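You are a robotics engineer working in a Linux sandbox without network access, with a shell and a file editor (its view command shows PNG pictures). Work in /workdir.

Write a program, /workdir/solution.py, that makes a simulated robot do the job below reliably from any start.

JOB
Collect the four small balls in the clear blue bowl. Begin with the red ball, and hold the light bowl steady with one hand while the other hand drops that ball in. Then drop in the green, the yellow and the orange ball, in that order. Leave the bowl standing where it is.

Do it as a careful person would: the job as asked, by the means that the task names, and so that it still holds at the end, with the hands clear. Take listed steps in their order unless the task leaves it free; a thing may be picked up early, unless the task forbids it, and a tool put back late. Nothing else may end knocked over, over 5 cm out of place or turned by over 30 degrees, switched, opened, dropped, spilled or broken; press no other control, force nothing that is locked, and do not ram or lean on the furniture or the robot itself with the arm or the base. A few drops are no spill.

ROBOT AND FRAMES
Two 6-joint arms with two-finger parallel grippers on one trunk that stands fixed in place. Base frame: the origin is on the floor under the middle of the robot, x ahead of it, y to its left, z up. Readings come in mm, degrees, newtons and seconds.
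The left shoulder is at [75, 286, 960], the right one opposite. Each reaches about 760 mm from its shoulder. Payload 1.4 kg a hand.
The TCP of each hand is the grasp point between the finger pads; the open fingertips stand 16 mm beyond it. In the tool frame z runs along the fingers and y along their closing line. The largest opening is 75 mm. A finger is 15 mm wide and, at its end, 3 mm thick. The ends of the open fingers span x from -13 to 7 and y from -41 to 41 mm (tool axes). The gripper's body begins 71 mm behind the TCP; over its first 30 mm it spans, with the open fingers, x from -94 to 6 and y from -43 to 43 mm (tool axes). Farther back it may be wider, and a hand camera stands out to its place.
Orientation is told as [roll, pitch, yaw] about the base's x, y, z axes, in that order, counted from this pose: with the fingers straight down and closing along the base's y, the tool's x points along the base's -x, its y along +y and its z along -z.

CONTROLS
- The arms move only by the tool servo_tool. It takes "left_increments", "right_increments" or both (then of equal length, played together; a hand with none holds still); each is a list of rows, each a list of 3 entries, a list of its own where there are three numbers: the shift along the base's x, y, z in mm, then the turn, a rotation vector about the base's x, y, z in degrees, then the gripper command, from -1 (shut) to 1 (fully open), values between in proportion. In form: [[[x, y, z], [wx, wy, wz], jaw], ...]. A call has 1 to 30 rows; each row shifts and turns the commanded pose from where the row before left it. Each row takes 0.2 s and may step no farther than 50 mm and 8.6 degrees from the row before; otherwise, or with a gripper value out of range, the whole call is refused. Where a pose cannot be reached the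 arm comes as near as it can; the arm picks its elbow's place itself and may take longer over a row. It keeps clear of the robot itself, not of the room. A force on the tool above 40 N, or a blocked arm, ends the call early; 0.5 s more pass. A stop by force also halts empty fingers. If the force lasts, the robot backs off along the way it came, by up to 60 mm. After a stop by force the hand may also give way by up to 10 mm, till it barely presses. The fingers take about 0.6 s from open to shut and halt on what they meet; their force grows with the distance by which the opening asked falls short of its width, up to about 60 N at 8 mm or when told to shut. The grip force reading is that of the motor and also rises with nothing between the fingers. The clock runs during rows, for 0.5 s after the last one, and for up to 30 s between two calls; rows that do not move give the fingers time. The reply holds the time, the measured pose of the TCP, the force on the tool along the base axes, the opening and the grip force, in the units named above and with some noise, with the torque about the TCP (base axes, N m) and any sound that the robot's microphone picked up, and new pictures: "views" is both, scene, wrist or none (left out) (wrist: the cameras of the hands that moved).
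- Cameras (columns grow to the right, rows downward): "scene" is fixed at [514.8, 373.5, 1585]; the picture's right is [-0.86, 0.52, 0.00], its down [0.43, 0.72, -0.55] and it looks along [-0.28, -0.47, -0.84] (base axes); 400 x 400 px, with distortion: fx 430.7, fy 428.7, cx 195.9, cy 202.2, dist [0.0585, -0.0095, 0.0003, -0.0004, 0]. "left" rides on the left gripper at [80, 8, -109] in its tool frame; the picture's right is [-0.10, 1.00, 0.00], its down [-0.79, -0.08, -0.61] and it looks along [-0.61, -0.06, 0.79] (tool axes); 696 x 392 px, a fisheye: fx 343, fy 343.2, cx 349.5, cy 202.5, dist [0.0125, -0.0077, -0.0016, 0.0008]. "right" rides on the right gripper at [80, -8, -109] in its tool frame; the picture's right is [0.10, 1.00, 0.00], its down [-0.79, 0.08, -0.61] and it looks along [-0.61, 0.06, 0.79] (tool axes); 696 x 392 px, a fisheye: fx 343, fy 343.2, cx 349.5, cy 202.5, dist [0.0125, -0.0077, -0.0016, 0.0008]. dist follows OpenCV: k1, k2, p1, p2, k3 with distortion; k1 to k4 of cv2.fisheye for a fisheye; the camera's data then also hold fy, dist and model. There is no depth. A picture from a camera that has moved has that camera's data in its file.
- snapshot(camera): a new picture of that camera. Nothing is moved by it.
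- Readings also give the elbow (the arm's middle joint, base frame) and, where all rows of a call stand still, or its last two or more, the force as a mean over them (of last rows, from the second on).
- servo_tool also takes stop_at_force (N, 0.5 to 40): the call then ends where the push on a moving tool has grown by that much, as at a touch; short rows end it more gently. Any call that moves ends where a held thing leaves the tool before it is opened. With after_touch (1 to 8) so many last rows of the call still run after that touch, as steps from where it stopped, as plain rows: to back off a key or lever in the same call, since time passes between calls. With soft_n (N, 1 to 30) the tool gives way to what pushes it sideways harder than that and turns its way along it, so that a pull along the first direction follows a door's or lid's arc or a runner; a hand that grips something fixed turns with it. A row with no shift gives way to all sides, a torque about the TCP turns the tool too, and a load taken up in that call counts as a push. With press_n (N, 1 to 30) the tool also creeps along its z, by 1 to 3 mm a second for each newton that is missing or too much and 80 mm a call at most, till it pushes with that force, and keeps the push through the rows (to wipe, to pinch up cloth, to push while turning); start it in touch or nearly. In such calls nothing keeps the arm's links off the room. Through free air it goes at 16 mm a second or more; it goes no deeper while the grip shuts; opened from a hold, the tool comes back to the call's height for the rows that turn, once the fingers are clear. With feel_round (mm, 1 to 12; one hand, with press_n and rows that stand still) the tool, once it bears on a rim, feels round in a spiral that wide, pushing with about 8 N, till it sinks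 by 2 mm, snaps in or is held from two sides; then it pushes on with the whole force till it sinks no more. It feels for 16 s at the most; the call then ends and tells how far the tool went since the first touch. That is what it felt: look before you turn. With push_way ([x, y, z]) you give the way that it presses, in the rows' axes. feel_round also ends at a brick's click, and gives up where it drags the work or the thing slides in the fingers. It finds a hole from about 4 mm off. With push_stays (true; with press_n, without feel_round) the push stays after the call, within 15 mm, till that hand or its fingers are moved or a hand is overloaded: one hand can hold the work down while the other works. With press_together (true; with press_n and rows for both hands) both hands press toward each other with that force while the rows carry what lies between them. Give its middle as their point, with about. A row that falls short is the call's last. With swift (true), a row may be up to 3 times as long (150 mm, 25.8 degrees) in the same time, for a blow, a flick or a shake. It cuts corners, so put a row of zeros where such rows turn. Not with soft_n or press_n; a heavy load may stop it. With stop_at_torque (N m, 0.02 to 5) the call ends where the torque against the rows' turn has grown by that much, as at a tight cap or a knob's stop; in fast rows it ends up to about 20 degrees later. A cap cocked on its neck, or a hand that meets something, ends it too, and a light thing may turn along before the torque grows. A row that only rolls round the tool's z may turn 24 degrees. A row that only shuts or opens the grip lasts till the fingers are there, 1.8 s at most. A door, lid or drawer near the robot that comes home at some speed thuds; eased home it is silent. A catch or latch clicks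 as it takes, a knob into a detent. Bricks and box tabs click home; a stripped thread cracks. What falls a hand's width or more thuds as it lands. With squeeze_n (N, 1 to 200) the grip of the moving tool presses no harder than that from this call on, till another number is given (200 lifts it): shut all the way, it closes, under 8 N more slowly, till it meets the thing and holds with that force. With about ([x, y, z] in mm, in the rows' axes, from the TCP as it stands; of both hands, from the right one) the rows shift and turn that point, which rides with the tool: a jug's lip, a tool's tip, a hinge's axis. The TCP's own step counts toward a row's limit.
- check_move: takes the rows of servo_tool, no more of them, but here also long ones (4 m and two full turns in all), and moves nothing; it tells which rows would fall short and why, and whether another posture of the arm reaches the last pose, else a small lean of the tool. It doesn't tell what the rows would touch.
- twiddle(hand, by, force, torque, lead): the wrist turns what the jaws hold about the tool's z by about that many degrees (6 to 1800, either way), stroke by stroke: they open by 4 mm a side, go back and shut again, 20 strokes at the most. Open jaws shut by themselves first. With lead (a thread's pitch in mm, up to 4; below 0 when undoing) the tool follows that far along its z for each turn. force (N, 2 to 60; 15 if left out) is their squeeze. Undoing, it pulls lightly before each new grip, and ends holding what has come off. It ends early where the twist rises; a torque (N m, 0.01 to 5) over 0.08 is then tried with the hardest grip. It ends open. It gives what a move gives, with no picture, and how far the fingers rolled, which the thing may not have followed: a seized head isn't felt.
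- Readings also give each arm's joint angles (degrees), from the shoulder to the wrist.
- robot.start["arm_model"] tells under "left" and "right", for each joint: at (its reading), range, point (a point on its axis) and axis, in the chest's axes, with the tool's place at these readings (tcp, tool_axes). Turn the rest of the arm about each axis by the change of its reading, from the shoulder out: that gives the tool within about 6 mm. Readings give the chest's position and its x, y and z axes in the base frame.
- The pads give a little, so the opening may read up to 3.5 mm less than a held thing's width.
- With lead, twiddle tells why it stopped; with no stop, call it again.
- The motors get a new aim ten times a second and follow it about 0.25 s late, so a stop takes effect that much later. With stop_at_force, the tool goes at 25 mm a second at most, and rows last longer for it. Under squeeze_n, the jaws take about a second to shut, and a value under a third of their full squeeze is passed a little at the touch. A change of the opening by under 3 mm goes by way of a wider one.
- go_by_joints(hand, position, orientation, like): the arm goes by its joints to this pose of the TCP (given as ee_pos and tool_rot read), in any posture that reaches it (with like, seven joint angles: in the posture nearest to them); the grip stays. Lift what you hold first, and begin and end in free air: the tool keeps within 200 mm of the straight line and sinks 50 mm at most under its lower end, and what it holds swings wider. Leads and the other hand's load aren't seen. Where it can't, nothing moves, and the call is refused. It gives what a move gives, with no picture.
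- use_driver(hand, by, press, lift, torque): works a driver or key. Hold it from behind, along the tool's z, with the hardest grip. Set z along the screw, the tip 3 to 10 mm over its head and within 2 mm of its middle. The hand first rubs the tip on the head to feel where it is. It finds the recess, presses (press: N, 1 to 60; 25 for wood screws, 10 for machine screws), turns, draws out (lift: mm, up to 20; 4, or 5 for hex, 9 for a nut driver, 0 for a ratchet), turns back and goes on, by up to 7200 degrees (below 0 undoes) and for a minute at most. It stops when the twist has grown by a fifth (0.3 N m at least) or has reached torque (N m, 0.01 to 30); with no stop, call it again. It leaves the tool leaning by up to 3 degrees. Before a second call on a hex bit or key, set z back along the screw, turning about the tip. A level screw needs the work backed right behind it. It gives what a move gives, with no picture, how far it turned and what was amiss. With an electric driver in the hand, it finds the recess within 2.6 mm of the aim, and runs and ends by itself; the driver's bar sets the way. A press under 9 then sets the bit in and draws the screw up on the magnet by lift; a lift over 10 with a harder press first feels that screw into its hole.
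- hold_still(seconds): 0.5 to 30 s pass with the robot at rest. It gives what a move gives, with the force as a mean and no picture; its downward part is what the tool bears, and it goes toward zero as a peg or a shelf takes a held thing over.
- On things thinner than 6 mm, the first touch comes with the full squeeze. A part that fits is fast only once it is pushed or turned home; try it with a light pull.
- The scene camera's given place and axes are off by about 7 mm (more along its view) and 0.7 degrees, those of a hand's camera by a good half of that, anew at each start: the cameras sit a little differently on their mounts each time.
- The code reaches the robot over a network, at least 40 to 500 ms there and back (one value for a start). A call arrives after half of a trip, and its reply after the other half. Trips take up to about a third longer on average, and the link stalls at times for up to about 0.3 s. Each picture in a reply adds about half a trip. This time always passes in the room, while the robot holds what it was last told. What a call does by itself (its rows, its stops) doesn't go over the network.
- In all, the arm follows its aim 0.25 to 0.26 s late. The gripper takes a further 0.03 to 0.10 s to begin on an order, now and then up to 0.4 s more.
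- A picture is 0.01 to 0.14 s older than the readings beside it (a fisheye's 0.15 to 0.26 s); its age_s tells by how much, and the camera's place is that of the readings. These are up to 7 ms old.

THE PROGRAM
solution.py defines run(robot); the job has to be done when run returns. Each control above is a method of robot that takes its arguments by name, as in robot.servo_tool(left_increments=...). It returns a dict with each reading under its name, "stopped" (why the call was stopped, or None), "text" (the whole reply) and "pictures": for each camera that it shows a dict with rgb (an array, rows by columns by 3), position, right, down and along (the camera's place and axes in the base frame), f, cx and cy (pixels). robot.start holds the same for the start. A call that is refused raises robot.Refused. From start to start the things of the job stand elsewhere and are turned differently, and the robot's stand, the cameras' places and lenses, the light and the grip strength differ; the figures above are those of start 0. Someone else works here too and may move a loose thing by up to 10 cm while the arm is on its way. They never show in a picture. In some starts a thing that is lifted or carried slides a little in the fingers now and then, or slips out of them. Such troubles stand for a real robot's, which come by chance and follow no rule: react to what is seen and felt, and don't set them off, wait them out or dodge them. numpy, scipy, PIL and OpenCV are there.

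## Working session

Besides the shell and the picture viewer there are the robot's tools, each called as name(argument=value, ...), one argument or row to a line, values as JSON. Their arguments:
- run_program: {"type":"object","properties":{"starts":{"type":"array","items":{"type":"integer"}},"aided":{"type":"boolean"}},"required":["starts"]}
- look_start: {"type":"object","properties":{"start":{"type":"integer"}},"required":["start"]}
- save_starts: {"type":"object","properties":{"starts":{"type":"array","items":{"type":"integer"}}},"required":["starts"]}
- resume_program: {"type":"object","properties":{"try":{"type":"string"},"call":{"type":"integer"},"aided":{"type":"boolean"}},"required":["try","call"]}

Start 0 reads:
time: 0.0
left_ee_pos: [264.5, 72.3, 1008.7]
left_tool_rot: [0.0, -0.5, -0.1]
left_force: [-0.3, 0.0, -0.4]
left_ft_torque: [-0.05, -0.03, -0.02]
left_opening: 74.9
left_finger_force: 0.2
left_joint angles: [42.7, 14.3, 0.0, 81.8, 83.5, 90.3, 42.6]
left_elbow: [120.7, 241.8, 1217.6]
right_ee_pos: [276.6, -185.4, 1032.9]
right_tool_rot: [0.4, 0.0, 0.1]
right_force: [-0.8, -0.5, 0.1]
right_ft_torque: [0.04, -0.02, -0.02]
right_opening: 75.0
right_finger_force: 0.1
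right_joint angles: [23.6, 3.7, 0.0, 88.7, 87.4, 89.6, 23.4]
right_elbow: [94.1, -283.6, 1222.1]
chest position: [0.0, 0.1, 960.1]
chest axes: [[1.0, -0.0002, 0.0], [0.0002, 1.0, 0.0], [0.0, 0.0, 1.0]]
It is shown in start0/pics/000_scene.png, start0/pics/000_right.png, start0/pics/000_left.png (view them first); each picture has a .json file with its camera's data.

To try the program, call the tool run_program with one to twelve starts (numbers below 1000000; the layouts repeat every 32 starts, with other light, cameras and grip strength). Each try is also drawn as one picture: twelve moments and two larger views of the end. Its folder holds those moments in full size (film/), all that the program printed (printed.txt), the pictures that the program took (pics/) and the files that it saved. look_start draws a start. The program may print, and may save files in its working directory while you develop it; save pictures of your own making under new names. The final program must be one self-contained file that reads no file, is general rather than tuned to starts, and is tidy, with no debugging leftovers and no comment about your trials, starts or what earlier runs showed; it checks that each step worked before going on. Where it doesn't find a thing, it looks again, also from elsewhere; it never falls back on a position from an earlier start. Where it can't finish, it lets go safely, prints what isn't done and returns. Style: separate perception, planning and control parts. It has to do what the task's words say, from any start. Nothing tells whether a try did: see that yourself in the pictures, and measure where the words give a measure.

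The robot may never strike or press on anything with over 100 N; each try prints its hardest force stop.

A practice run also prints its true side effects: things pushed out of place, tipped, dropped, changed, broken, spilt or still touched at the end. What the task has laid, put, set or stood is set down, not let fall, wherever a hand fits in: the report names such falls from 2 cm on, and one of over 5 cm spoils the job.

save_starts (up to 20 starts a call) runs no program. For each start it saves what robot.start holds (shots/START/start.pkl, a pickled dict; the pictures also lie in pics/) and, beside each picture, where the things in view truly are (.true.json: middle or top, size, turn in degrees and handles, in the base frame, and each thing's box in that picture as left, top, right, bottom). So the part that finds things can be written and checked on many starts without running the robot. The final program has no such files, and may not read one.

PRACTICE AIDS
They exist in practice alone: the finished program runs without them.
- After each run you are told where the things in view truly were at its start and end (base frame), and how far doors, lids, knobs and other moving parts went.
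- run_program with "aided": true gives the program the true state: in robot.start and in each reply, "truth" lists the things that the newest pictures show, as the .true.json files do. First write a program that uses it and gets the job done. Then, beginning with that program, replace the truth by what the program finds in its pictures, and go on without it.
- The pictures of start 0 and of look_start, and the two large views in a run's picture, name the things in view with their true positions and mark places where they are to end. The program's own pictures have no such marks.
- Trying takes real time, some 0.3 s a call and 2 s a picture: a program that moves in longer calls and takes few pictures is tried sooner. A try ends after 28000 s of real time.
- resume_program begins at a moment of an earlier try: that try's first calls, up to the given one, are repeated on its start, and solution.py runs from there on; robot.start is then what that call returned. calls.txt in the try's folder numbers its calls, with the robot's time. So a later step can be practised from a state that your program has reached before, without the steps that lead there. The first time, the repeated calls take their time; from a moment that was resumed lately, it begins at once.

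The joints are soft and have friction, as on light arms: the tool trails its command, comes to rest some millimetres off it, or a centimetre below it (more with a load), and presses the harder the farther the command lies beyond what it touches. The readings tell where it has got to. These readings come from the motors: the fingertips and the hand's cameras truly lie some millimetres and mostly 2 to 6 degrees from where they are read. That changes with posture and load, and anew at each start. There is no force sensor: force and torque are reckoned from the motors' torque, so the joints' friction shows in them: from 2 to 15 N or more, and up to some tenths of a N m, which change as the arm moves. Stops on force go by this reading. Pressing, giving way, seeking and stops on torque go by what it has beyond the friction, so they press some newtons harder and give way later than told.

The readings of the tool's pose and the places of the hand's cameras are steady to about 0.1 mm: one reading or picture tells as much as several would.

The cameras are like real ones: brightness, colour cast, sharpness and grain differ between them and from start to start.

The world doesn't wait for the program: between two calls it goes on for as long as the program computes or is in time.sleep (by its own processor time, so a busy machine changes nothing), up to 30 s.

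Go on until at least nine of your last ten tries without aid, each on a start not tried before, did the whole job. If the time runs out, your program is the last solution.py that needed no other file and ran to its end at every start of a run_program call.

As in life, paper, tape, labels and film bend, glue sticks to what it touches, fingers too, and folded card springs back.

```bash
cd /workdir; ls -laR . | head -50; cat start0/pics/*.json; nproc; python3 -V; pip list 2>/dev/null
```

```text
.:
total 16
drwxr-xr-x  4 agent agent 4096 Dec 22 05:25 .
drwxr-xr-x 22 root  root  4096 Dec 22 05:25 ..
drwxr-xr-x  2 agent agent 4096 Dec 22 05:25 pics
drwxr-xr-x  3 agent agent 4096 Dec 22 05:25 start0

./pics:
total 8
drwxr-xr-x 2 agent agent 4096 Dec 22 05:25 .
drwxr-xr-x 4 agent agent 4096 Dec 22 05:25 ..

./start0:
total 12
drwxr-xr-x 3 agent agent 4096 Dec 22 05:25 .
drwxr-xr-x 4 agent agent 4096 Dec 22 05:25 ..
drwxr-xr-x 2 agent agent 4096 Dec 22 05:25 pics

./start0/pics:
total 844
drwxr-xr-x 2 agent agent   4096 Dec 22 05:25 .
drwxr-xr-x 3 agent agent   4096 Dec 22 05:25 ..
-rw-r--r-- 1 agent agent    272 Jan  1  1970 000_left.json
-rw-r--r-- 1 agent agent 312831 Jan  1  1970 000_left.png
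-rw-r--r-- 1 agent agent    274 Jan  1  1970 000_right.json
-rw-r--r-- 1 agent agent 327594 Jan  1  1970 000_right.png
-rw-r--r-- 1 agent agent    274 Jan  1  1970 000_scene.json
-rw-r--r-- 1 agent agent 199563 Jan  1  1970 000_scene.png
{"position": [182.9, 80.1, 1117.3], "right": [0.1002, 0.9949, 0.0004], "down": [0.7805, -0.0788, 0.6201], "along": [0.617, -0.0618, -0.7846], "f": 343.0, "cx": 349.5, "cy": 202.5, "fy": 343.2, "dist": [0.0125, -0.0077, -0.0016, 0.0008], "model": "fisheye", "age_s": 0.238}{"position": [196.0, -194.6, 1143.0], "right": [-0.0992, 0.9951, 0.0073], "down": [0.7864, 0.0739, 0.6133], "along": [0.6098, 0.0665, -0.7898], "f": 343.0, "cx": 349.5, "cy": 202.5, "fy": 343.2, "dist": [0.0125, -0.0077, -0.0016, 0.0008], "model": "fisheye", "age_s": 0.188}{"position": [514.8, 373.5, 1585.0], "right": [-0.8554, 0.5179, 0.0], "down": [0.433, 0.7152, -0.5486], "along": [-0.2841, -0.4693, -0.8361], "f": 430.7, "cx": 195.9, "cy": 202.2, "fy": 428.7, "dist": [0.0585, -0.0095, 0.0003, -0.0004, 0], "model": "radial", "age_s": 0.027}2
Python 3.13.15
```

View /workdir/start0/pics/000_scene.png

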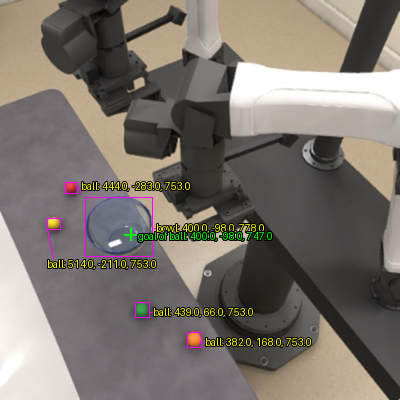

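View /workdir/start0/pics/000_right.png

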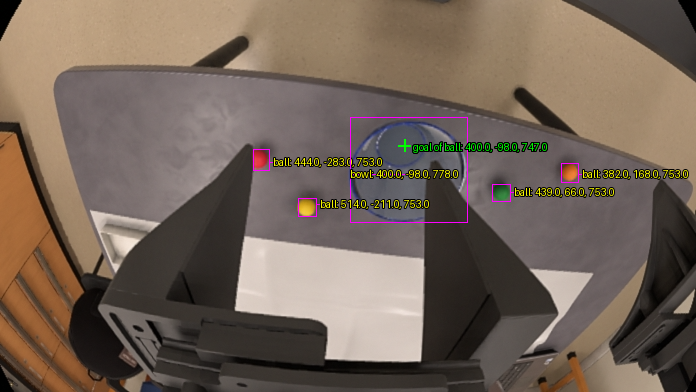

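View /workdir/start0/pics/000_left.png

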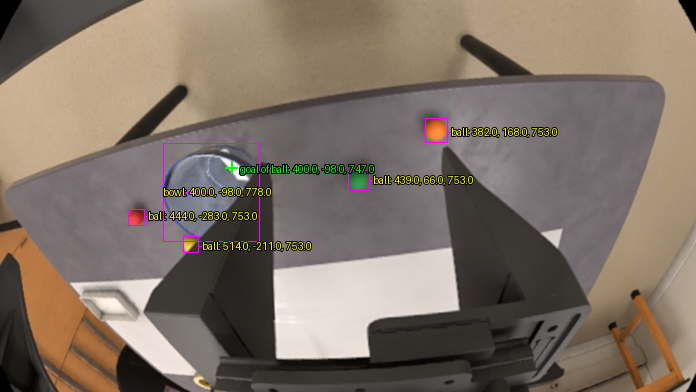

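save_starts(
  starts=[0,1,2,3,4,5,6,7,8,9,10,11,12,13,14,15,16,17,18,19],
)

```text
shots/0: start.pkl, pics/000_scene.true.json, pics/000_right.true.json, pics/000_left.true.json
shots/1: start.pkl, pics/000_scene.true.json, pics/000_right.true.json, pics/000_left.true.json
shots/2: start.pkl, pics/000_scene.true.json, pics/000_right.true.json, pics/000_left.true.json
shots/3: start.pkl, pics/000_scene.true.json, pics/000_right.true.json, pics/000_left.true.json
shots/4: start.pkl, pics/000_scene.true.json, pics/000_right.true.json, pics/000_left.true.json
shots/5: start.pkl, pics/000_scene.true.json, pics/000_right.true.json, pics/000_left.true.json
shots/6: start.pkl, pics/000_scene.true.json, pics/000_right.true.json, pics/000_left.true.json
shots/7: start.pkl, pics/000_scene.true.json, pics/000_right.true.json, pics/000_left.true.json
shots/8: start.pkl, pics/000_scene.true.json, pics/000_right.true.json, pics/000_left.true.json
shots/9: start.pkl, pics/000_scene.true.json, pics/000_right.true.json, pics/000_left.true.json
shots/10: start.pkl, pics/000_scene.true.json, pics/000_right.true.json, pics/000_left.true.json
shots/11: start.pkl, pics/000_scene.true.json, pics/000_right.true.json, pics/000_left.true.json
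shots/12: start.pkl, pics/000_scene.true.json, pics/000_right.true.json, pics/000_left.true.json
shots/13: start.pkl, pics/000_scene.true.json, pics/000_right.true.json, pics/000_left.true.json
shots/14: start.pkl, pics/000_scene.true.json, pics/000_right.true.json, pics/000_left.true.json
shots/15: start.pkl, pics/000_scene.true.json, pics/000_right.true.json, pics/000_left.true.json
shots/16: start.pkl, pics/000_scene.true.json, pics/000_right.true.json, pics/000_left.true.json
shots/17: start.pkl, pics/000_scene.true.json, pics/000_right.true.json, pics/000_left.true.json
shots/18: start.pkl, pics/000_scene.true.json, pics/000_right.true.json, pics/000_left.true.json
shots/19: start.pkl, pics/000_scene.true.json, pics/000_right.true.json, pics/000_left.true.json
```

```bash
cd /workdir; ls shots/0 shots/0/pics; cat shots/0/pics/000_scene.true.json; echo; python3 -c "
import pickle, numpy as np
d=pickle.load(open('shots/0/start.pkl','rb'))
def show(d,i=0):
    for k,v in d.items():
        if isinstance(v,dict): print(' '*i+k+':'); show(v,i+2)
        elif isinstance(v,np.ndarray): print(' '*i+k, v.shape, v if v.size<20 else '')
        else: print(' '*i+k, repr(v))
show(d)
import cv2, scipy; print(cv2.__version__, scipy.__version__, np.__version__)
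"
```

```text
shots/0:
pics
start.pkl

shots/0/pics:
000_left.json
000_left.png
000_left.true.json
000_right.json
000_right.png
000_right.true.json
000_scene.json
000_scene.png
000_scene.true.json
{"time_s": 0.0, "things": [{"name": "ball", "centre": [444.0, -283.0, 753.0], "size": [26.0, 26.0, 26.0], "yaw": 114.0, "tilt": 0, "foot_top_z": [740.0, 766.0], "box": [65, 182, 77, 193]}, {"name": "bowl", "centre": [400.0, -98.0, 778.0], "size": [134.0, 131.0, 77.0], "yaw": 102.0, "tilt": 0, "foot_top_z": [740.0, 817.0], "box": [85, 197, 152, 256]}, {"name": "ball", "centre": [439.0, 66.0, 753.0], "size": [26.0, 26.0, 26.0], "yaw": 179.0, "tilt": 0, "foot_top_z": [740.0, 766.0], "box": [135, 302, 149, 317]}, {"name": "ball", "centre": [514.0, -211.0, 753.0], "size": [26.0, 26.0, 26.0], "yaw": -52.0, "tilt": 0, "foot_top_z": [740.0, 766.0], "box": [47, 218, 60, 229]}, {"name": "ball", "centre": [382.0, 168.0, 753.0], "size": [26.0, 26.0, 26.0], "yaw": 126.0, "tilt": 0, "foot_top_z": [740.0, 766.0], "box": [187, 332, 201, 347]}]}
stopped None
text 'time: 0.0\nleft_ee_pos: [264.5, 72.3, 1008.7]\nleft_tool_rot: [0.0, -0.5, -0.1]\nleft_force: [-0.3, 0.0, -0.4]\nleft_ft_torque: [-0.05, -0.03, -0.02]\nleft_opening: 74.9\nleft_finger_force: 0.2\nleft_joint angles: [42.7, 14.3, 0.0, 81.8, 83.5, 90.3, 42.6]\nleft_elbow: [120.7, 241.8, 1217.6]\nright_ee_pos: [276.6, -185.4, 1032.9]\nright_tool_rot: [0.4, 0.0, 0.1]\nright_force: [-0.8, -0.5, 0.1]\nright_ft_torque: [0.04, -0.02, -0.02]\nright_opening: 75.0\nright_finger_force: 0.1\nright_joint angles: [23.6, 3.7, 0.0, 88.7, 87.4, 89.6, 23.4]\nright_elbow: [94.1, -283.6, 1222.1]\nchest position: [0.0, 0.1, 960.1]\nchest axes: [[1.0, -0.0002, 0.0], [0.0002, 1.0, 0.0], [0.0, 0.0, 1.0]]'
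time 0.0
left_ee_pos [264.5, 72.3, 1008.7]
left_tool_rot [0.0, -0.5, -0.1]
left_force [-0.3, 0.0, -0.4]
left_ft_torque [-0.05, -0.03, -0.02]
left_opening 74.9
left_finger_force 0.2
left_joint angles [42.7, 14.3, 0.0, 81.8, 83.5, 90.3, 42.6]
left_elbow [120.7, 241.8, 1217.6]
right_ee_pos [276.6, -185.4, 1032.9]
right_tool_rot [0.4, 0.0, 0.1]
right_force [-0.8, -0.5, 0.1]
right_ft_torque [0.04, -0.02, -0.02]
right_opening 75.0
right_finger_force 0.1
right_joint angles [23.6, 3.7, 0.0, 88.7, 87.4, 89.6, 23.4]
right_elbow [94.1, -283.6, 1222.1]
chest position [0.0, 0.1, 960.1]
chest axes [[1.0, -0.0002, 0.0], [0.0002, 1.0, 0.0], [0.0, 0.0, 1.0]]
pictures:
  scene:
    position (3,) [ 514.8  373.5 1585. ]
    right (3,) [-0.8554  0.5179  0.    ]
    down (3,) [ 0.433   0.7152 -0.5486]
    along (3,) [-0.2841 -0.4693 -0.8361]
    f 430.7
    cx 195.9
    cy 202.2
    fy 428.7
    dist (5,) [ 0.0585 -0.0095  0.0003 -0.0004  0.    ]
    model 'radial'
    age_s 0.027
    rgb (400, 400, 3) 
  right:
    position (3,) [ 196.  -194.6 1143. ]
    right (3,) [-0.0992  0.9951  0.0073]
    down (3,) [0.7864 0.0739 0.6133]
    along (3,) [ 0.6098  0.0665 -0.7898]
    f 343.0
    cx 349.5
    cy 202.5
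    fy 343.2
    dist (4,) [ 0.0125 -0.0077 -0.0016  0.0008]
    model 'fisheye'
    age_s 0.188
    rgb (392, 696, 3) 
  left:
    position (3,) [ 182.9   80.1 1117.3]
    right (3,) [1.002e-01 9.949e-01 4.000e-04]
    down (3,) [ 0.7805 -0.0788  0.6201]
    along (3,) [ 0.617  -0.0618 -0.7846]
    f 343.0
    cx 349.5
    cy 202.5
    fy 343.2
    dist (4,) [ 0.0125 -0.0077 -0.0016  0.0008]
    model 'fisheye'
    age_s 0.238
    rgb (392, 696, 3) 
arm_model:
  left:
    at [42.68, 14.33, 0.0, 81.81, 83.47, 90.32, 42.56]
    range [[-148.0, 173.0], [-88.0, 118.0], [0.0, 0.0], [2.0, 175.0], [-88.0, 88.0], [2.0, 178.0], [-118.0, 118.0]]
    point [[60.0, 300.0, -40.9], [74.7, 286.4, 0.0], [74.7, 286.4, 0.0], [122.7, 242.1, 255.8], [306.5, 72.7, 289.3], [335.9, 45.6, 215.5], [307.2, 72.3, 180.0]]
    axis [[0.0, 0.0, -1.0], [0.6779, 0.7352, 0.0], [0.0, 0.0, 0.0], [0.6779, 0.7352, 0.0], [0.6779, 0.7352, 0.0], [0.7352, -0.6779, 0.007], [-0.0089, 0.0006, 1.0]]
    slides [False, False, False, False, False, False, False]
    tcp [264.4, 72.3, 48.6]
    tool_axes [[-1.0, 0.002, -0.009], [0.002, 1.0, -0.0006], [0.0089, -0.0006, -1.0]]
  right:
    at [23.56, 3.66, 0.0, 88.74, 87.44, 89.6, 23.41]
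    range [[-148.0, 173.0], [-88.0, 118.0], [0.0, 0.0], [2.0, 175.0], [-88.0, 88.0], [2.0, 178.0], [-118.0, 118.0]]
    point [[60.0, -300.0, -40.9], [78.3, -292.0, 0.0], [78.3, -292.0, 0.0], [93.8, -285.3, 263.5], [320.5, -186.4, 313.2], [356.9, -170.6, 239.3], [320.6, -186.1, 203.9]]
    axis [[0.0, 0.0, 1.0], [-0.3997, 0.9167, 0.0], [0.0, 0.0, 0.0], [-0.3997, 0.9167, 0.0], [-0.3997, 0.9167, 0.0], [-0.9167, -0.3997, -0.0028], [-0.0002, 0.0076, -1.0]]
    slides [False, False, False, False, False, False, False]
    tcp [276.6, -185.2, 72.9]
    tool_axes [[-1.0, -0.0026, 0.0002], [-0.0026, 1.0, 0.0076], [-0.0002, 0.0076, -1.0]]
4.12.0 1.16.1 2.3.5
```

```bash
cd /workdir; cat > tools.py <<'E'
import pickle, json, numpy as np, cv2, glob
def load(s):
    d=pickle.load(open(f'shots/{s}/start.pkl','rb'))
    th={}
    for c in ['scene','left','right']:
        for t in json.load(open(f'shots/{s}/pics/000_{c}.true.json'))['things']:
            th[(t['name'],tuple(t['centre']))]=t
    return d,list(th.values())
def sheet(ims,cols,name,scale=1):
    h,w=ims[0].shape[:2]
    rows=(len(ims)+cols-1)//cols
    out=np.zeros((rows*h,cols*w,3),np.uint8)
    for i,im in enumerate(ims): out[i//cols*h:i//cols*h+h,i%cols*w:i%cols*w+w]=im
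    if scale!=1: out=cv2.resize(out,None,fx=scale,fy=scale,interpolation=cv2.INTER_AREA if scale<1 else cv2.INTER_CUBIC)
    cv2.imwrite(name,out[...,::-1])
E
mkdir -p view; python3 -c "
from tools import *
ims=[];L=[];Rr=[]
for s in range(20):
    d,th=load(s)
    print(s,d['left_ee_pos'],d['right_ee_pos'],d['chest position'],d['pictures']['scene']['position'])
    for t in th: print('    ',t['name'],t['centre'],t['size'],t['foot_top_z'])
    ims.append(d['pictures']['scene']['rgb']);L.append(d['pictures']['left']['rgb']);Rr.append(d['pictures']['right']['rgb'])
sheet(ims,5,'view/scene.png');sheet(L,4,'view/left.png',.7);sheet(Rr,4,'view/right.png',.7)
"
```

```text
0 [264.5, 72.3, 1008.7] [276.6, -185.4, 1032.9] [0.0, 0.1, 960.1] [ 514.8  373.5 1585. ]
     ball [444.0, -283.0, 753.0] [26.0, 26.0, 26.0] [740.0, 766.0]
     bowl [400.0, -98.0, 778.0] [134.0, 131.0, 77.0] [740.0, 817.0]
     ball [439.0, 66.0, 753.0] [26.0, 26.0, 26.0] [740.0, 766.0]
     ball [514.0, -211.0, 753.0] [26.0, 26.0, 26.0] [740.0, 766.0]
     ball [382.0, 168.0, 753.0] [26.0, 26.0, 26.0] [740.0, 766.0]
1 [307.8, 127.0, 1008.8] [286.8, -171.5, 1008.1] [0.2, 0.1, 960.0] [ 813.9  217.4 1450.7]
     ball [357.0, -227.0, 753.0] [26.0, 26.0, 26.0] [740.0, 766.0]
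     bowl [353.0, -81.0, 778.0] [134.0, 131.0, 77.0] [740.0, 817.0]
     ball [393.0, 147.0, 753.0] [26.0, 26.0, 26.0] [740.0, 766.0]
     ball [312.0, -243.0, 753.0] [26.0, 26.0, 26.0] [740.0, 766.0]
     ball [316.0, 265.0, 753.0] [26.0, 26.0, 26.0] [740.0, 766.0]
2 [307.6, 129.9, 1008.9] [306.2, -130.2, 1008.3] [-0.1, -0.0, 959.9] [ 908.3 -193.9 1462.1]
     ball [396.0, -157.0, 753.0] [26.0, 26.0, 26.0] [740.0, 766.0]
     bowl [361.0, 86.0, 778.0] [134.0, 131.0, 77.0] [740.0, 817.0]
     ball [527.0, 138.0, 753.0] [26.0, 26.0, 26.0] [740.0, 766.0]
     ball [445.0, -259.0, 753.0] [26.0, 26.0, 26.0] [740.0, 766.0]
     ball [443.0, 259.0, 753.0] [26.0, 26.0, 26.0] [740.0, 766.0]
3 [263.5, 74.7, 1008.3] [246.5, -481.1, 1005.3] [0.0, -0.1, 960.0] [1033.4 -118.3 1412.1]
     ball [560.0, -191.0, 753.0] [26.0, 26.0, 26.0] [740.0, 766.0]
     bowl [471.0, -43.0, 778.0] [134.0, 131.0, 77.0] [740.0, 817.0]
     ball [506.0, 97.0, 753.0] [26.0, 26.0, 26.0] [740.0, 766.0]
     ball [391.0, -173.0, 753.0] [26.0, 26.0, 26.0] [740.0, 766.0]
     ball [394.0, 96.0, 753.0] [26.0, 26.0, 26.0] [740.0, 766.0]
4 [287.3, 169.5, 1008.5] [283.2, -434.9, 1004.0] [-0.1, -0.0, 960.0] [ 870.1 -216.3 1624.5]
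     ball [504.0, -156.0, 753.0] [26.0, 26.0, 26.0] [740.0, 766.0]
     bowl [349.0, 88.0, 778.0] [134.0, 131.0, 77.0] [740.0, 817.0]
     ball [424.0, 269.0, 753.0] [26.0, 26.0, 26.0] [740.0, 766.0]
     ball [321.0, -262.0, 753.0] [26.0, 26.0, 26.0] [740.0, 766.0]
     ball [486.0, 302.0, 753.0] [26.0, 26.0, 26.0] [740.0, 766.0]
     ball tray [625.0, -485.0, 753.0] [130.0, 90.0, 25.0] [740.0, 765.0]
5 [261.5, 74.8, 1009.0] [297.7, -148.0, 1007.6] [0.1, -0.1, 960.0] [1053.1   88.8 1362.4]
     ball [406.0, -181.0, 753.0] [26.0, 26.0, 26.0] [740.0, 766.0]
     bowl [429.0, -59.0, 778.0] [134.0, 131.0, 77.0] [740.0, 817.0]
     ball [489.0, 71.0, 753.0] [26.0, 26.0, 26.0] [740.0, 766.0]
     ball [440.0, -370.0, 753.0] [26.0, 26.0, 26.0] [740.0, 766.0]
     ball [528.0, 215.0, 753.0] [26.0, 26.0, 26.0] [740.0, 766.0]
6 [307.7, 126.4, 1008.7] [248.1, -476.8, 1007.5] [-0.1, 0.1, 960.1] [1154.3 -749.6 1531.3]
     ball [588.0, -178.0, 753.0] [26.0, 26.0, 26.0] [740.0, 766.0]
     bowl [378.0, -33.0, 778.0] [134.0, 131.0, 77.0] [740.0, 817.0]
     ball [416.0, 194.0, 753.0] [26.0, 26.0, 26.0] [740.0, 766.0]
     ball [617.0, -283.0, 753.0] [26.0, 26.0, 26.0] [740.0, 766.0]
     ball [476.0, 110.0, 753.0] [26.0, 26.0, 26.0] [740.0, 766.0]
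7 [228.7, 318.3, 1006.0] [305.7, -301.7, 1005.9] [0.0, 0.1, 960.2] [ 899.5  404.8 1428.2]
     ball [392.0, 85.0, 753.0] [26.0, 26.0, 26.0] [740.0, 766.0]
     bowl [231.0, 202.0, 778.0] [134.0, 131.0, 77.0] [740.0, 817.0]
     ball [83.0, 499.0, 753.0] [26.0, 26.0, 26.0] [740.0, 766.0]
     ball [320.0, 94.0, 753.0] [26.0, 26.0, 26.0] [740.0, 766.0]
     ball [247.0, 398.0, 753.0] [26.0, 26.0, 26.0] [740.0, 766.0]
8 [305.3, 134.9, 1009.1] [271.1, -449.5, 1005.4] [0.0, -0.1, 960.2] [ 990.1 -485.1 1367.7]
     ball [527.0, -187.0, 753.0] [26.0, 26.0, 26.0] [740.0, 766.0]
     bowl [421.0, 53.0, 778.0] [134.0, 131.0, 77.0] [740.0, 817.0]
     ball [420.0, 240.0, 753.0] [26.0, 26.0, 26.0] [740.0, 766.0]
     ball [374.0, -142.0, 753.0] [26.0, 26.0, 26.0] [740.0, 766.0]
     ball [564.0, 146.0, 753.0] [26.0, 26.0, 26.0] [740.0, 766.0]
9 [283.0, 178.7, 1008.0] [282.0, -436.8, 1028.4] [0.1, -0.1, 960.0] [ 989.9  219.8 1488.9]
     ball [466.0, -158.0, 753.0] [26.0, 26.0, 26.0] [740.0, 766.0]
     bowl [372.0, 80.0, 778.0] [134.0, 131.0, 77.0] [740.0, 817.0]
     ball [507.0, 276.0, 753.0] [26.0, 26.0, 26.0] [740.0, 766.0]
     ball [493.0, -298.0, 753.0] [26.0, 26.0, 26.0] [740.0, 766.0]
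     ball [424.0, 354.0, 753.0] [26.0, 26.0, 26.0] [740.0, 766.0]
     ball tray [625.0, -485.0, 753.0] [130.0, 90.0, 25.0] [740.0, 765.0]
10 [256.2, 92.0, 1008.3] [246.6, -482.8, 1005.8] [0.0, -0.2, 960.0] [ 906.  -609.  1458.4]
     ball [494.0, -319.0, 753.0] [26.0, 26.0, 26.0] [740.0, 766.0]
     bowl [514.0, -68.0, 778.0] [134.0, 131.0, 77.0] [740.0, 817.0]
     ball [433.0, 82.0, 753.0] [26.0, 26.0, 26.0] [740.0, 766.0]
     ball [394.0, -223.0, 753.0] [26.0, 26.0, 26.0] [740.0, 766.0]
     ball [455.0, 322.0, 753.0] [26.0, 26.0, 26.0] [740.0, 766.0]
11 [265.4, 65.8, 1009.0] [301.1, -142.9, 1008.7] [-0.1, 0.1, 960.0] [ 812.8 -270.2 1520.6]
     ball [456.0, -274.0, 753.0] [26.0, 26.0, 26.0] [740.0, 766.0]
     bowl [342.0, 32.0, 778.0] [134.0, 131.0, 77.0] [740.0, 817.0]
     ball [472.0, 4.0, 753.0] [26.0, 26.0, 26.0] [740.0, 766.0]
     ball [370.0, -190.0, 753.0] [26.0, 26.0, 26.0] [740.0, 766.0]
     ball [503.0, 185.0, 753.0] [26.0, 26.0, 26.0] [740.0, 766.0]
12 [261.4, 75.8, 1009.0] [257.6, -471.4, 1007.3] [0.2, -0.1, 960.1] [1127.1  114.1 1403.4]
     ball [437.0, -221.0, 753.0] [26.0, 26.0, 26.0] [740.0, 766.0]
     bowl [460.0, -7.0, 778.0] [134.0, 131.0, 77.0] [740.0, 817.0]
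     ball [425.0, 112.0, 753.0] [26.0, 26.0, 26.0] [740.0, 766.0]
     ball [523.0, -315.0, 753.0] [26.0, 26.0, 26.0] [740.0, 766.0]
     ball [445.0, 350.0, 753.0] [26.0, 26.0, 26.0] [740.0, 766.0]
13 [294.5, 154.7, 1008.6] [267.1, -454.2, 1006.9] [-0.0, 0.0, 959.9] [ 896.9 -468.1 1455.6]
     ball [486.0, -180.0, 753.0] [26.0, 26.0, 26.0] [740.0, 766.0]
     bowl [379.0, 27.0, 778.0] [134.0, 131.0, 77.0] [740.0, 817.0]
     ball [403.0, 301.0, 753.0] [26.0, 26.0, 26.0] [740.0, 766.0]
     ball [482.0, -289.0, 753.0] [26.0, 26.0, 26.0] [740.0, 766.0]
     ball [351.0, 205.0, 753.0] [26.0, 26.0, 26.0] [740.0, 766.0]
     ball tray [625.0, -435.0, 753.0] [130.0, 90.0, 25.0] [740.0, 765.0]
14 [303.1, 141.2, 1008.1] [271.2, -455.4, 1006.7] [-0.0, 0.1, 959.9] [ 665.9  274.4 1635.7]
     ball [485.0, -192.0, 753.0] [26.0, 26.0, 26.0] [740.0, 766.0]
     bowl [390.0, -15.0, 778.0] [134.0, 131.0, 77.0] [740.0, 817.0]
     ball [379.0, 194.0, 753.0] [26.0, 26.0, 26.0] [740.0, 766.0]
     ball [369.0, -146.0, 753.0] [26.0, 26.0, 26.0] [740.0, 766.0]
     ball [292.0, 287.0, 753.0] [26.0, 26.0, 26.0] [740.0, 766.0]
     ball tray [575.0, -485.0, 753.0] [130.0, 90.0, 25.0] [740.0, 765.0]
15 [259.3, 88.6, 1007.8] [249.9, -478.5, 1010.6] [0.1, -0.0, 960.2] [ 676.  -550.  1644.3]
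     ball [488.0, -235.0, 753.0] [26.0, 26.0, 26.0] [740.0, 766.0]
     bowl [507.0, -15.0, 778.0] [134.0, 131.0, 77.0] [740.0, 817.0]
     ball [554.0, 158.0, 753.0] [26.0, 26.0, 26.0] [740.0, 766.0]
     ball [514.0, -293.0, 753.0] [26.0, 26.0, 26.0] [740.0, 766.0]
     ball [380.0, 179.0, 753.0] [26.0, 26.0, 26.0] [740.0, 766.0]
16 [306.1, 130.2, 1008.5] [269.2, -452.6, 1005.9] [-0.1, 0.1, 960.0] [ 886.3 -453.9 1530.4]
     ball [567.0, -117.0, 753.0] [26.0, 26.0, 26.0] [740.0, 766.0]
     bowl [469.0, 61.0, 778.0] [134.0, 131.0, 77.0] [740.0, 817.0]
     ball [439.0, 239.0, 753.0] [26.0, 26.0, 26.0] [740.0, 766.0]
     ball [576.0, -273.0, 753.0] [26.0, 26.0, 26.0] [740.0, 766.0]
     ball [500.0, 172.0, 753.0] [26.0, 26.0, 26.0] [740.0, 766.0]
17 [295.6, 152.7, 1008.9] [276.4, -442.0, 1006.7] [0.1, -0.2, 960.1] [1137.  -395.8 1778.5]
     ball [449.0, -119.0, 753.0] [26.0, 26.0, 26.0] [740.0, 766.0]
     bowl [354.0, 32.0, 778.0] [134.0, 131.0, 77.0] [740.0, 817.0]
     ball [483.0, 123.0, 753.0] [26.0, 26.0, 26.0] [740.0, 766.0]
     ball [346.0, -137.0, 753.0] [26.0, 26.0, 26.0] [740.0, 766.0]
     ball [417.0, 299.0, 753.0] [26.0, 26.0, 26.0] [740.0, 766.0]
     ball tray [575.0, -485.0, 753.0] [130.0, 90.0, 25.0] [740.0, 765.0]
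18 [294.6, 155.2, 1008.4] [278.7, -440.1, 1006.7] [0.1, 0.1, 960.0] [ 983.8  -25.2 1556.8]
     ball [486.0, -195.0, 753.0] [26.0, 26.0, 26.0] [740.0, 766.0]
     bowl [356.0, 51.0, 778.0] [134.0, 131.0, 77.0] [740.0, 817.0]
     ball [472.0, 84.0, 753.0] [26.0, 26.0, 26.0] [740.0, 766.0]
     ball [309.0, -134.0, 753.0] [26.0, 26.0, 26.0] [740.0, 766.0]
     ball [388.0, 394.0, 753.0] [26.0, 26.0, 26.0] [740.0, 766.0]
     ball tray [625.0, -435.0, 753.0] [130.0, 90.0, 25.0] [740.0, 765.0]
19 [295.1, 157.8, 1008.4] [307.0, -128.6, 1008.7] [-0.1, -0.1, 960.1] [ 599.4 -552.5 1402.3]
     ball [424.0, -122.0, 753.0] [26.0, 26.0, 26.0] [740.0, 766.0]
     bowl [400.0, -4.0, 778.0] [134.0, 131.0, 77.0] [740.0, 817.0]
     ball [463.0, 253.0, 753.0] [26.0, 26.0, 26.0] [740.0, 766.0]
     ball [317.0, -214.0, 753.0] [26.0, 26.0, 26.0] [740.0, 766.0]
     ball [364.0, 146.0, 753.0] [26.0, 26.0, 26.0] [740.0, 766.0]
```

View /workdir/view/scene.png

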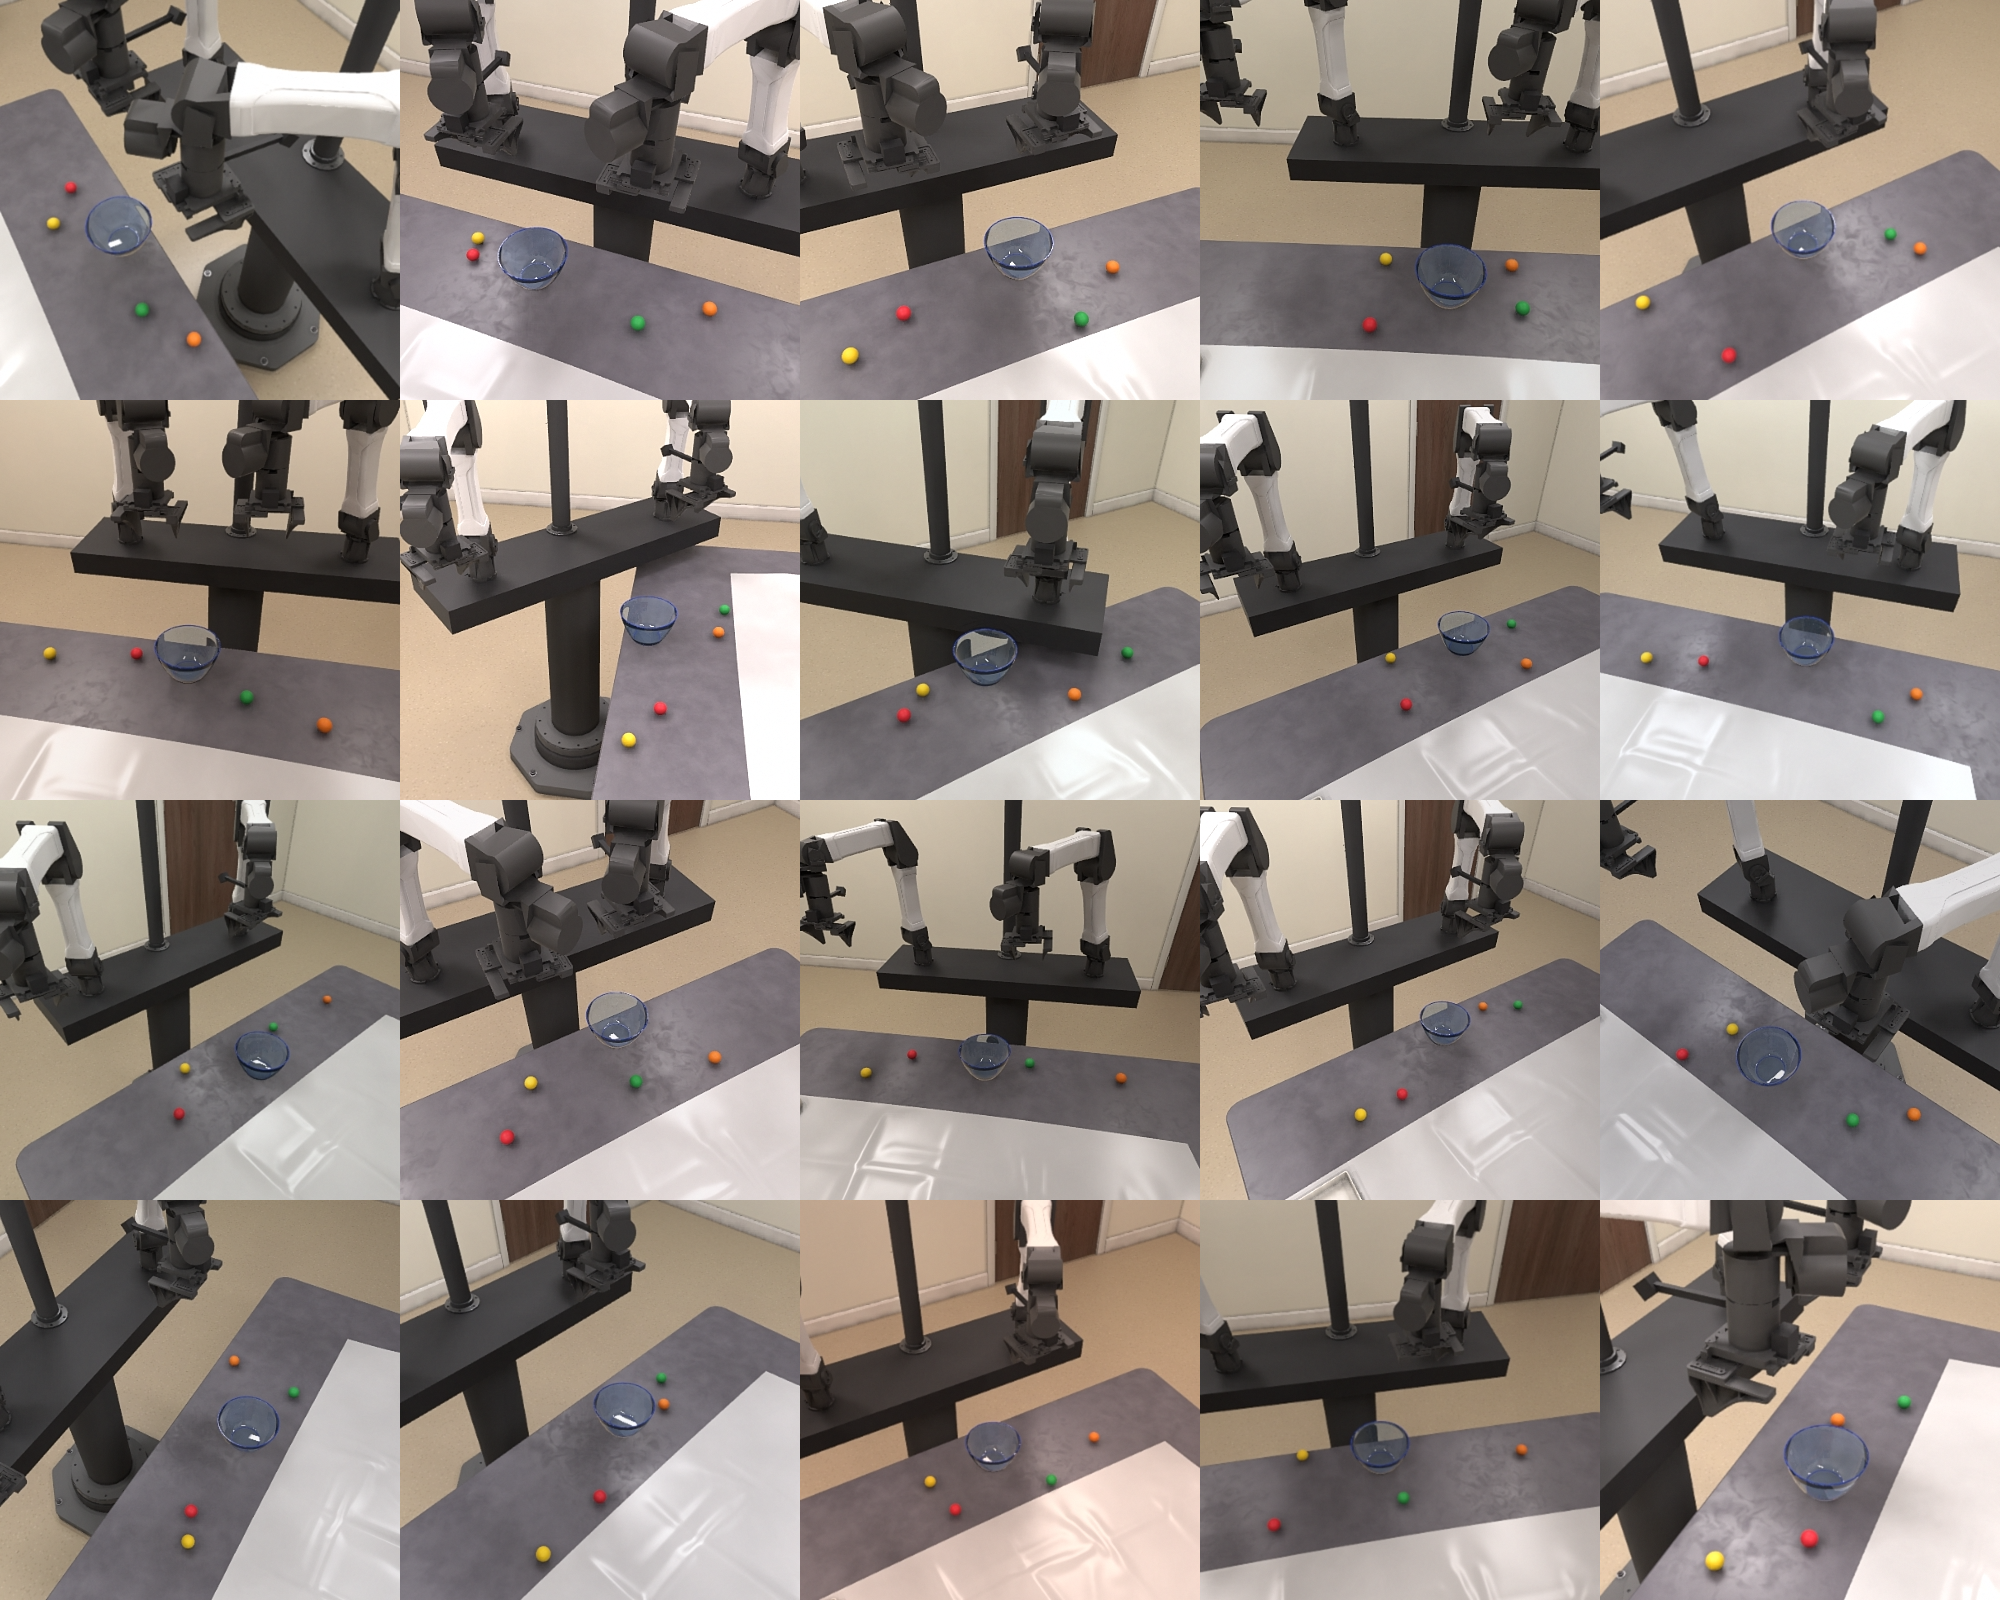

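View /workdir/view/right.png

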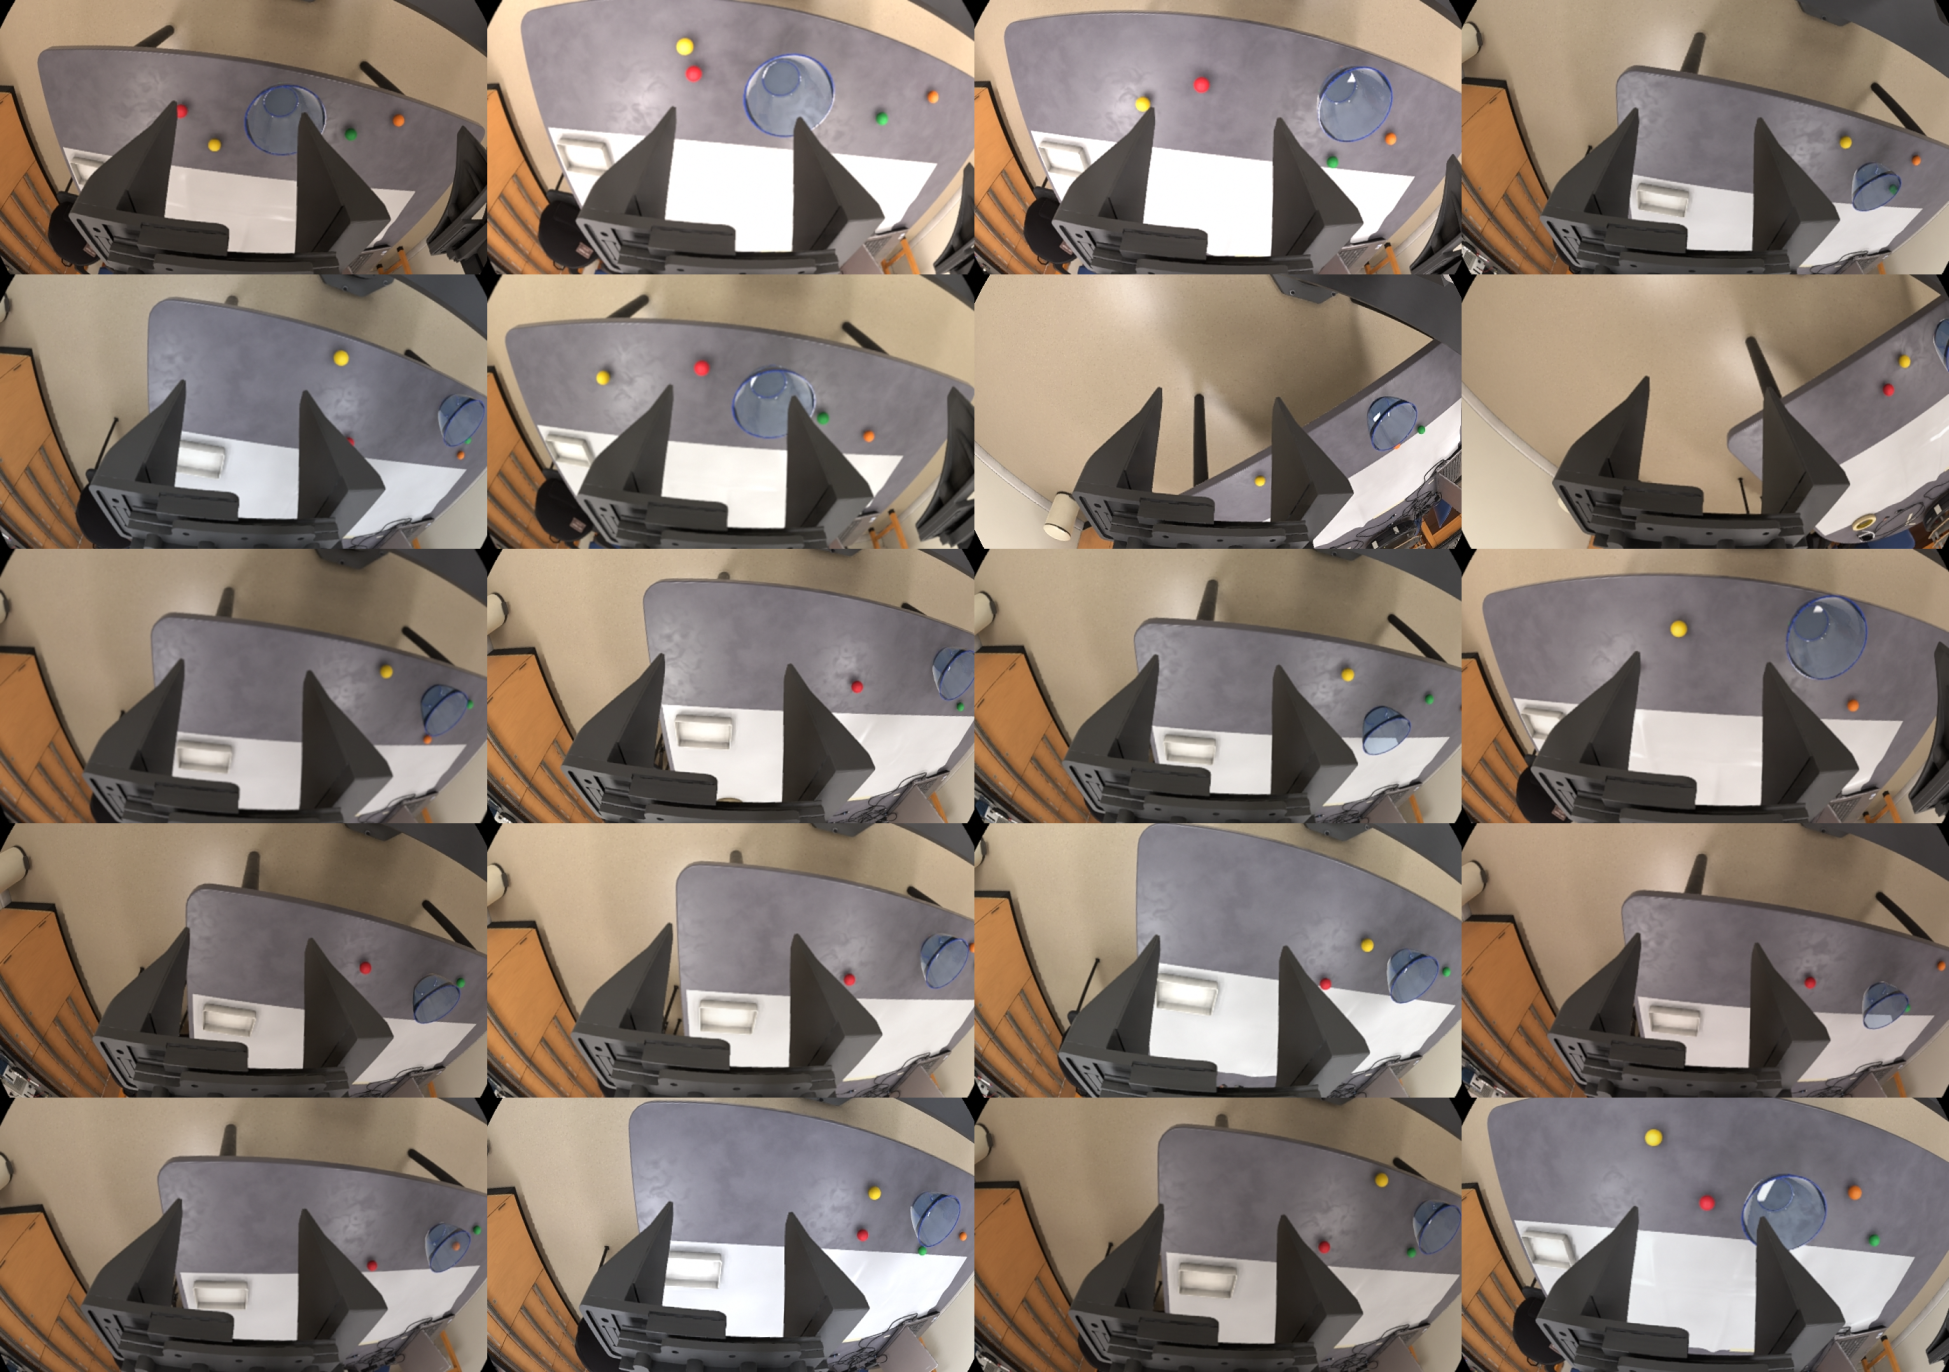

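save_starts(
  starts=[20,21,22,23,24,25,26,27,28,29,30,31,38,39,100,133,166,199,232,265],
)

```text
shots/20: start.pkl, pics/000_scene.true.json, pics/000_right.true.json, pics/000_left.true.json
shots/21: start.pkl, pics/000_scene.true.json, pics/000_right.true.json, pics/000_left.true.json
shots/22: start.pkl, pics/000_scene.true.json, pics/000_right.true.json, pics/000_left.true.json
shots/23: start.pkl, pics/000_scene.true.json, pics/000_right.true.json, pics/000_left.true.json
shots/24: start.pkl, pics/000_scene.true.json, pics/000_right.true.json, pics/000_left.true.json
shots/25: start.pkl, pics/000_scene.true.json, pics/000_right.true.json, pics/000_left.true.json
shots/26: start.pkl, pics/000_scene.true.json, pics/000_right.true.json, pics/000_left.true.json
shots/27: start.pkl, pics/000_scene.true.json, pics/000_right.true.json, pics/000_left.true.json
shots/28: start.pkl, pics/000_scene.true.json, pics/000_right.true.json, pics/000_left.true.json
shots/29: start.pkl, pics/000_scene.true.json, pics/000_right.true.json, pics/000_left.true.json
shots/30: start.pkl, pics/000_scene.true.json, pics/000_right.true.json, pics/000_left.true.json
shots/31: start.pkl, pics/000_scene.true.json, pics/000_right.true.json, pics/000_left.true.json
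shots/38: start.pkl, pics/000_scene.true.json, pics/000_right.true.json, pics/000_left.true.json
shots/39: start.pkl, pics/000_scene.true.json, pics/000_right.true.json, pics/000_left.true.json
shots/100: start.pkl, pics/000_scene.true.json, pics/000_right.true.json, pics/000_left.true.json
shots/133: start.pkl, pics/000_scene.true.json, pics/000_right.true.json, pics/000_left.true.json
shots/166: start.pkl, pics/000_scene.true.json, pics/000_right.true.json, pics/000_left.true.json
shots/199: start.pkl, pics/000_scene.true.json, pics/000_right.true.json, pics/000_left.true.json
shots/232: start.pkl, pics/000_scene.true.json, pics/000_right.true.json, pics/000_left.true.json
shots/265: start.pkl, pics/000_scene.true.json, pics/000_right.true.json, pics/000_left.true.json
```

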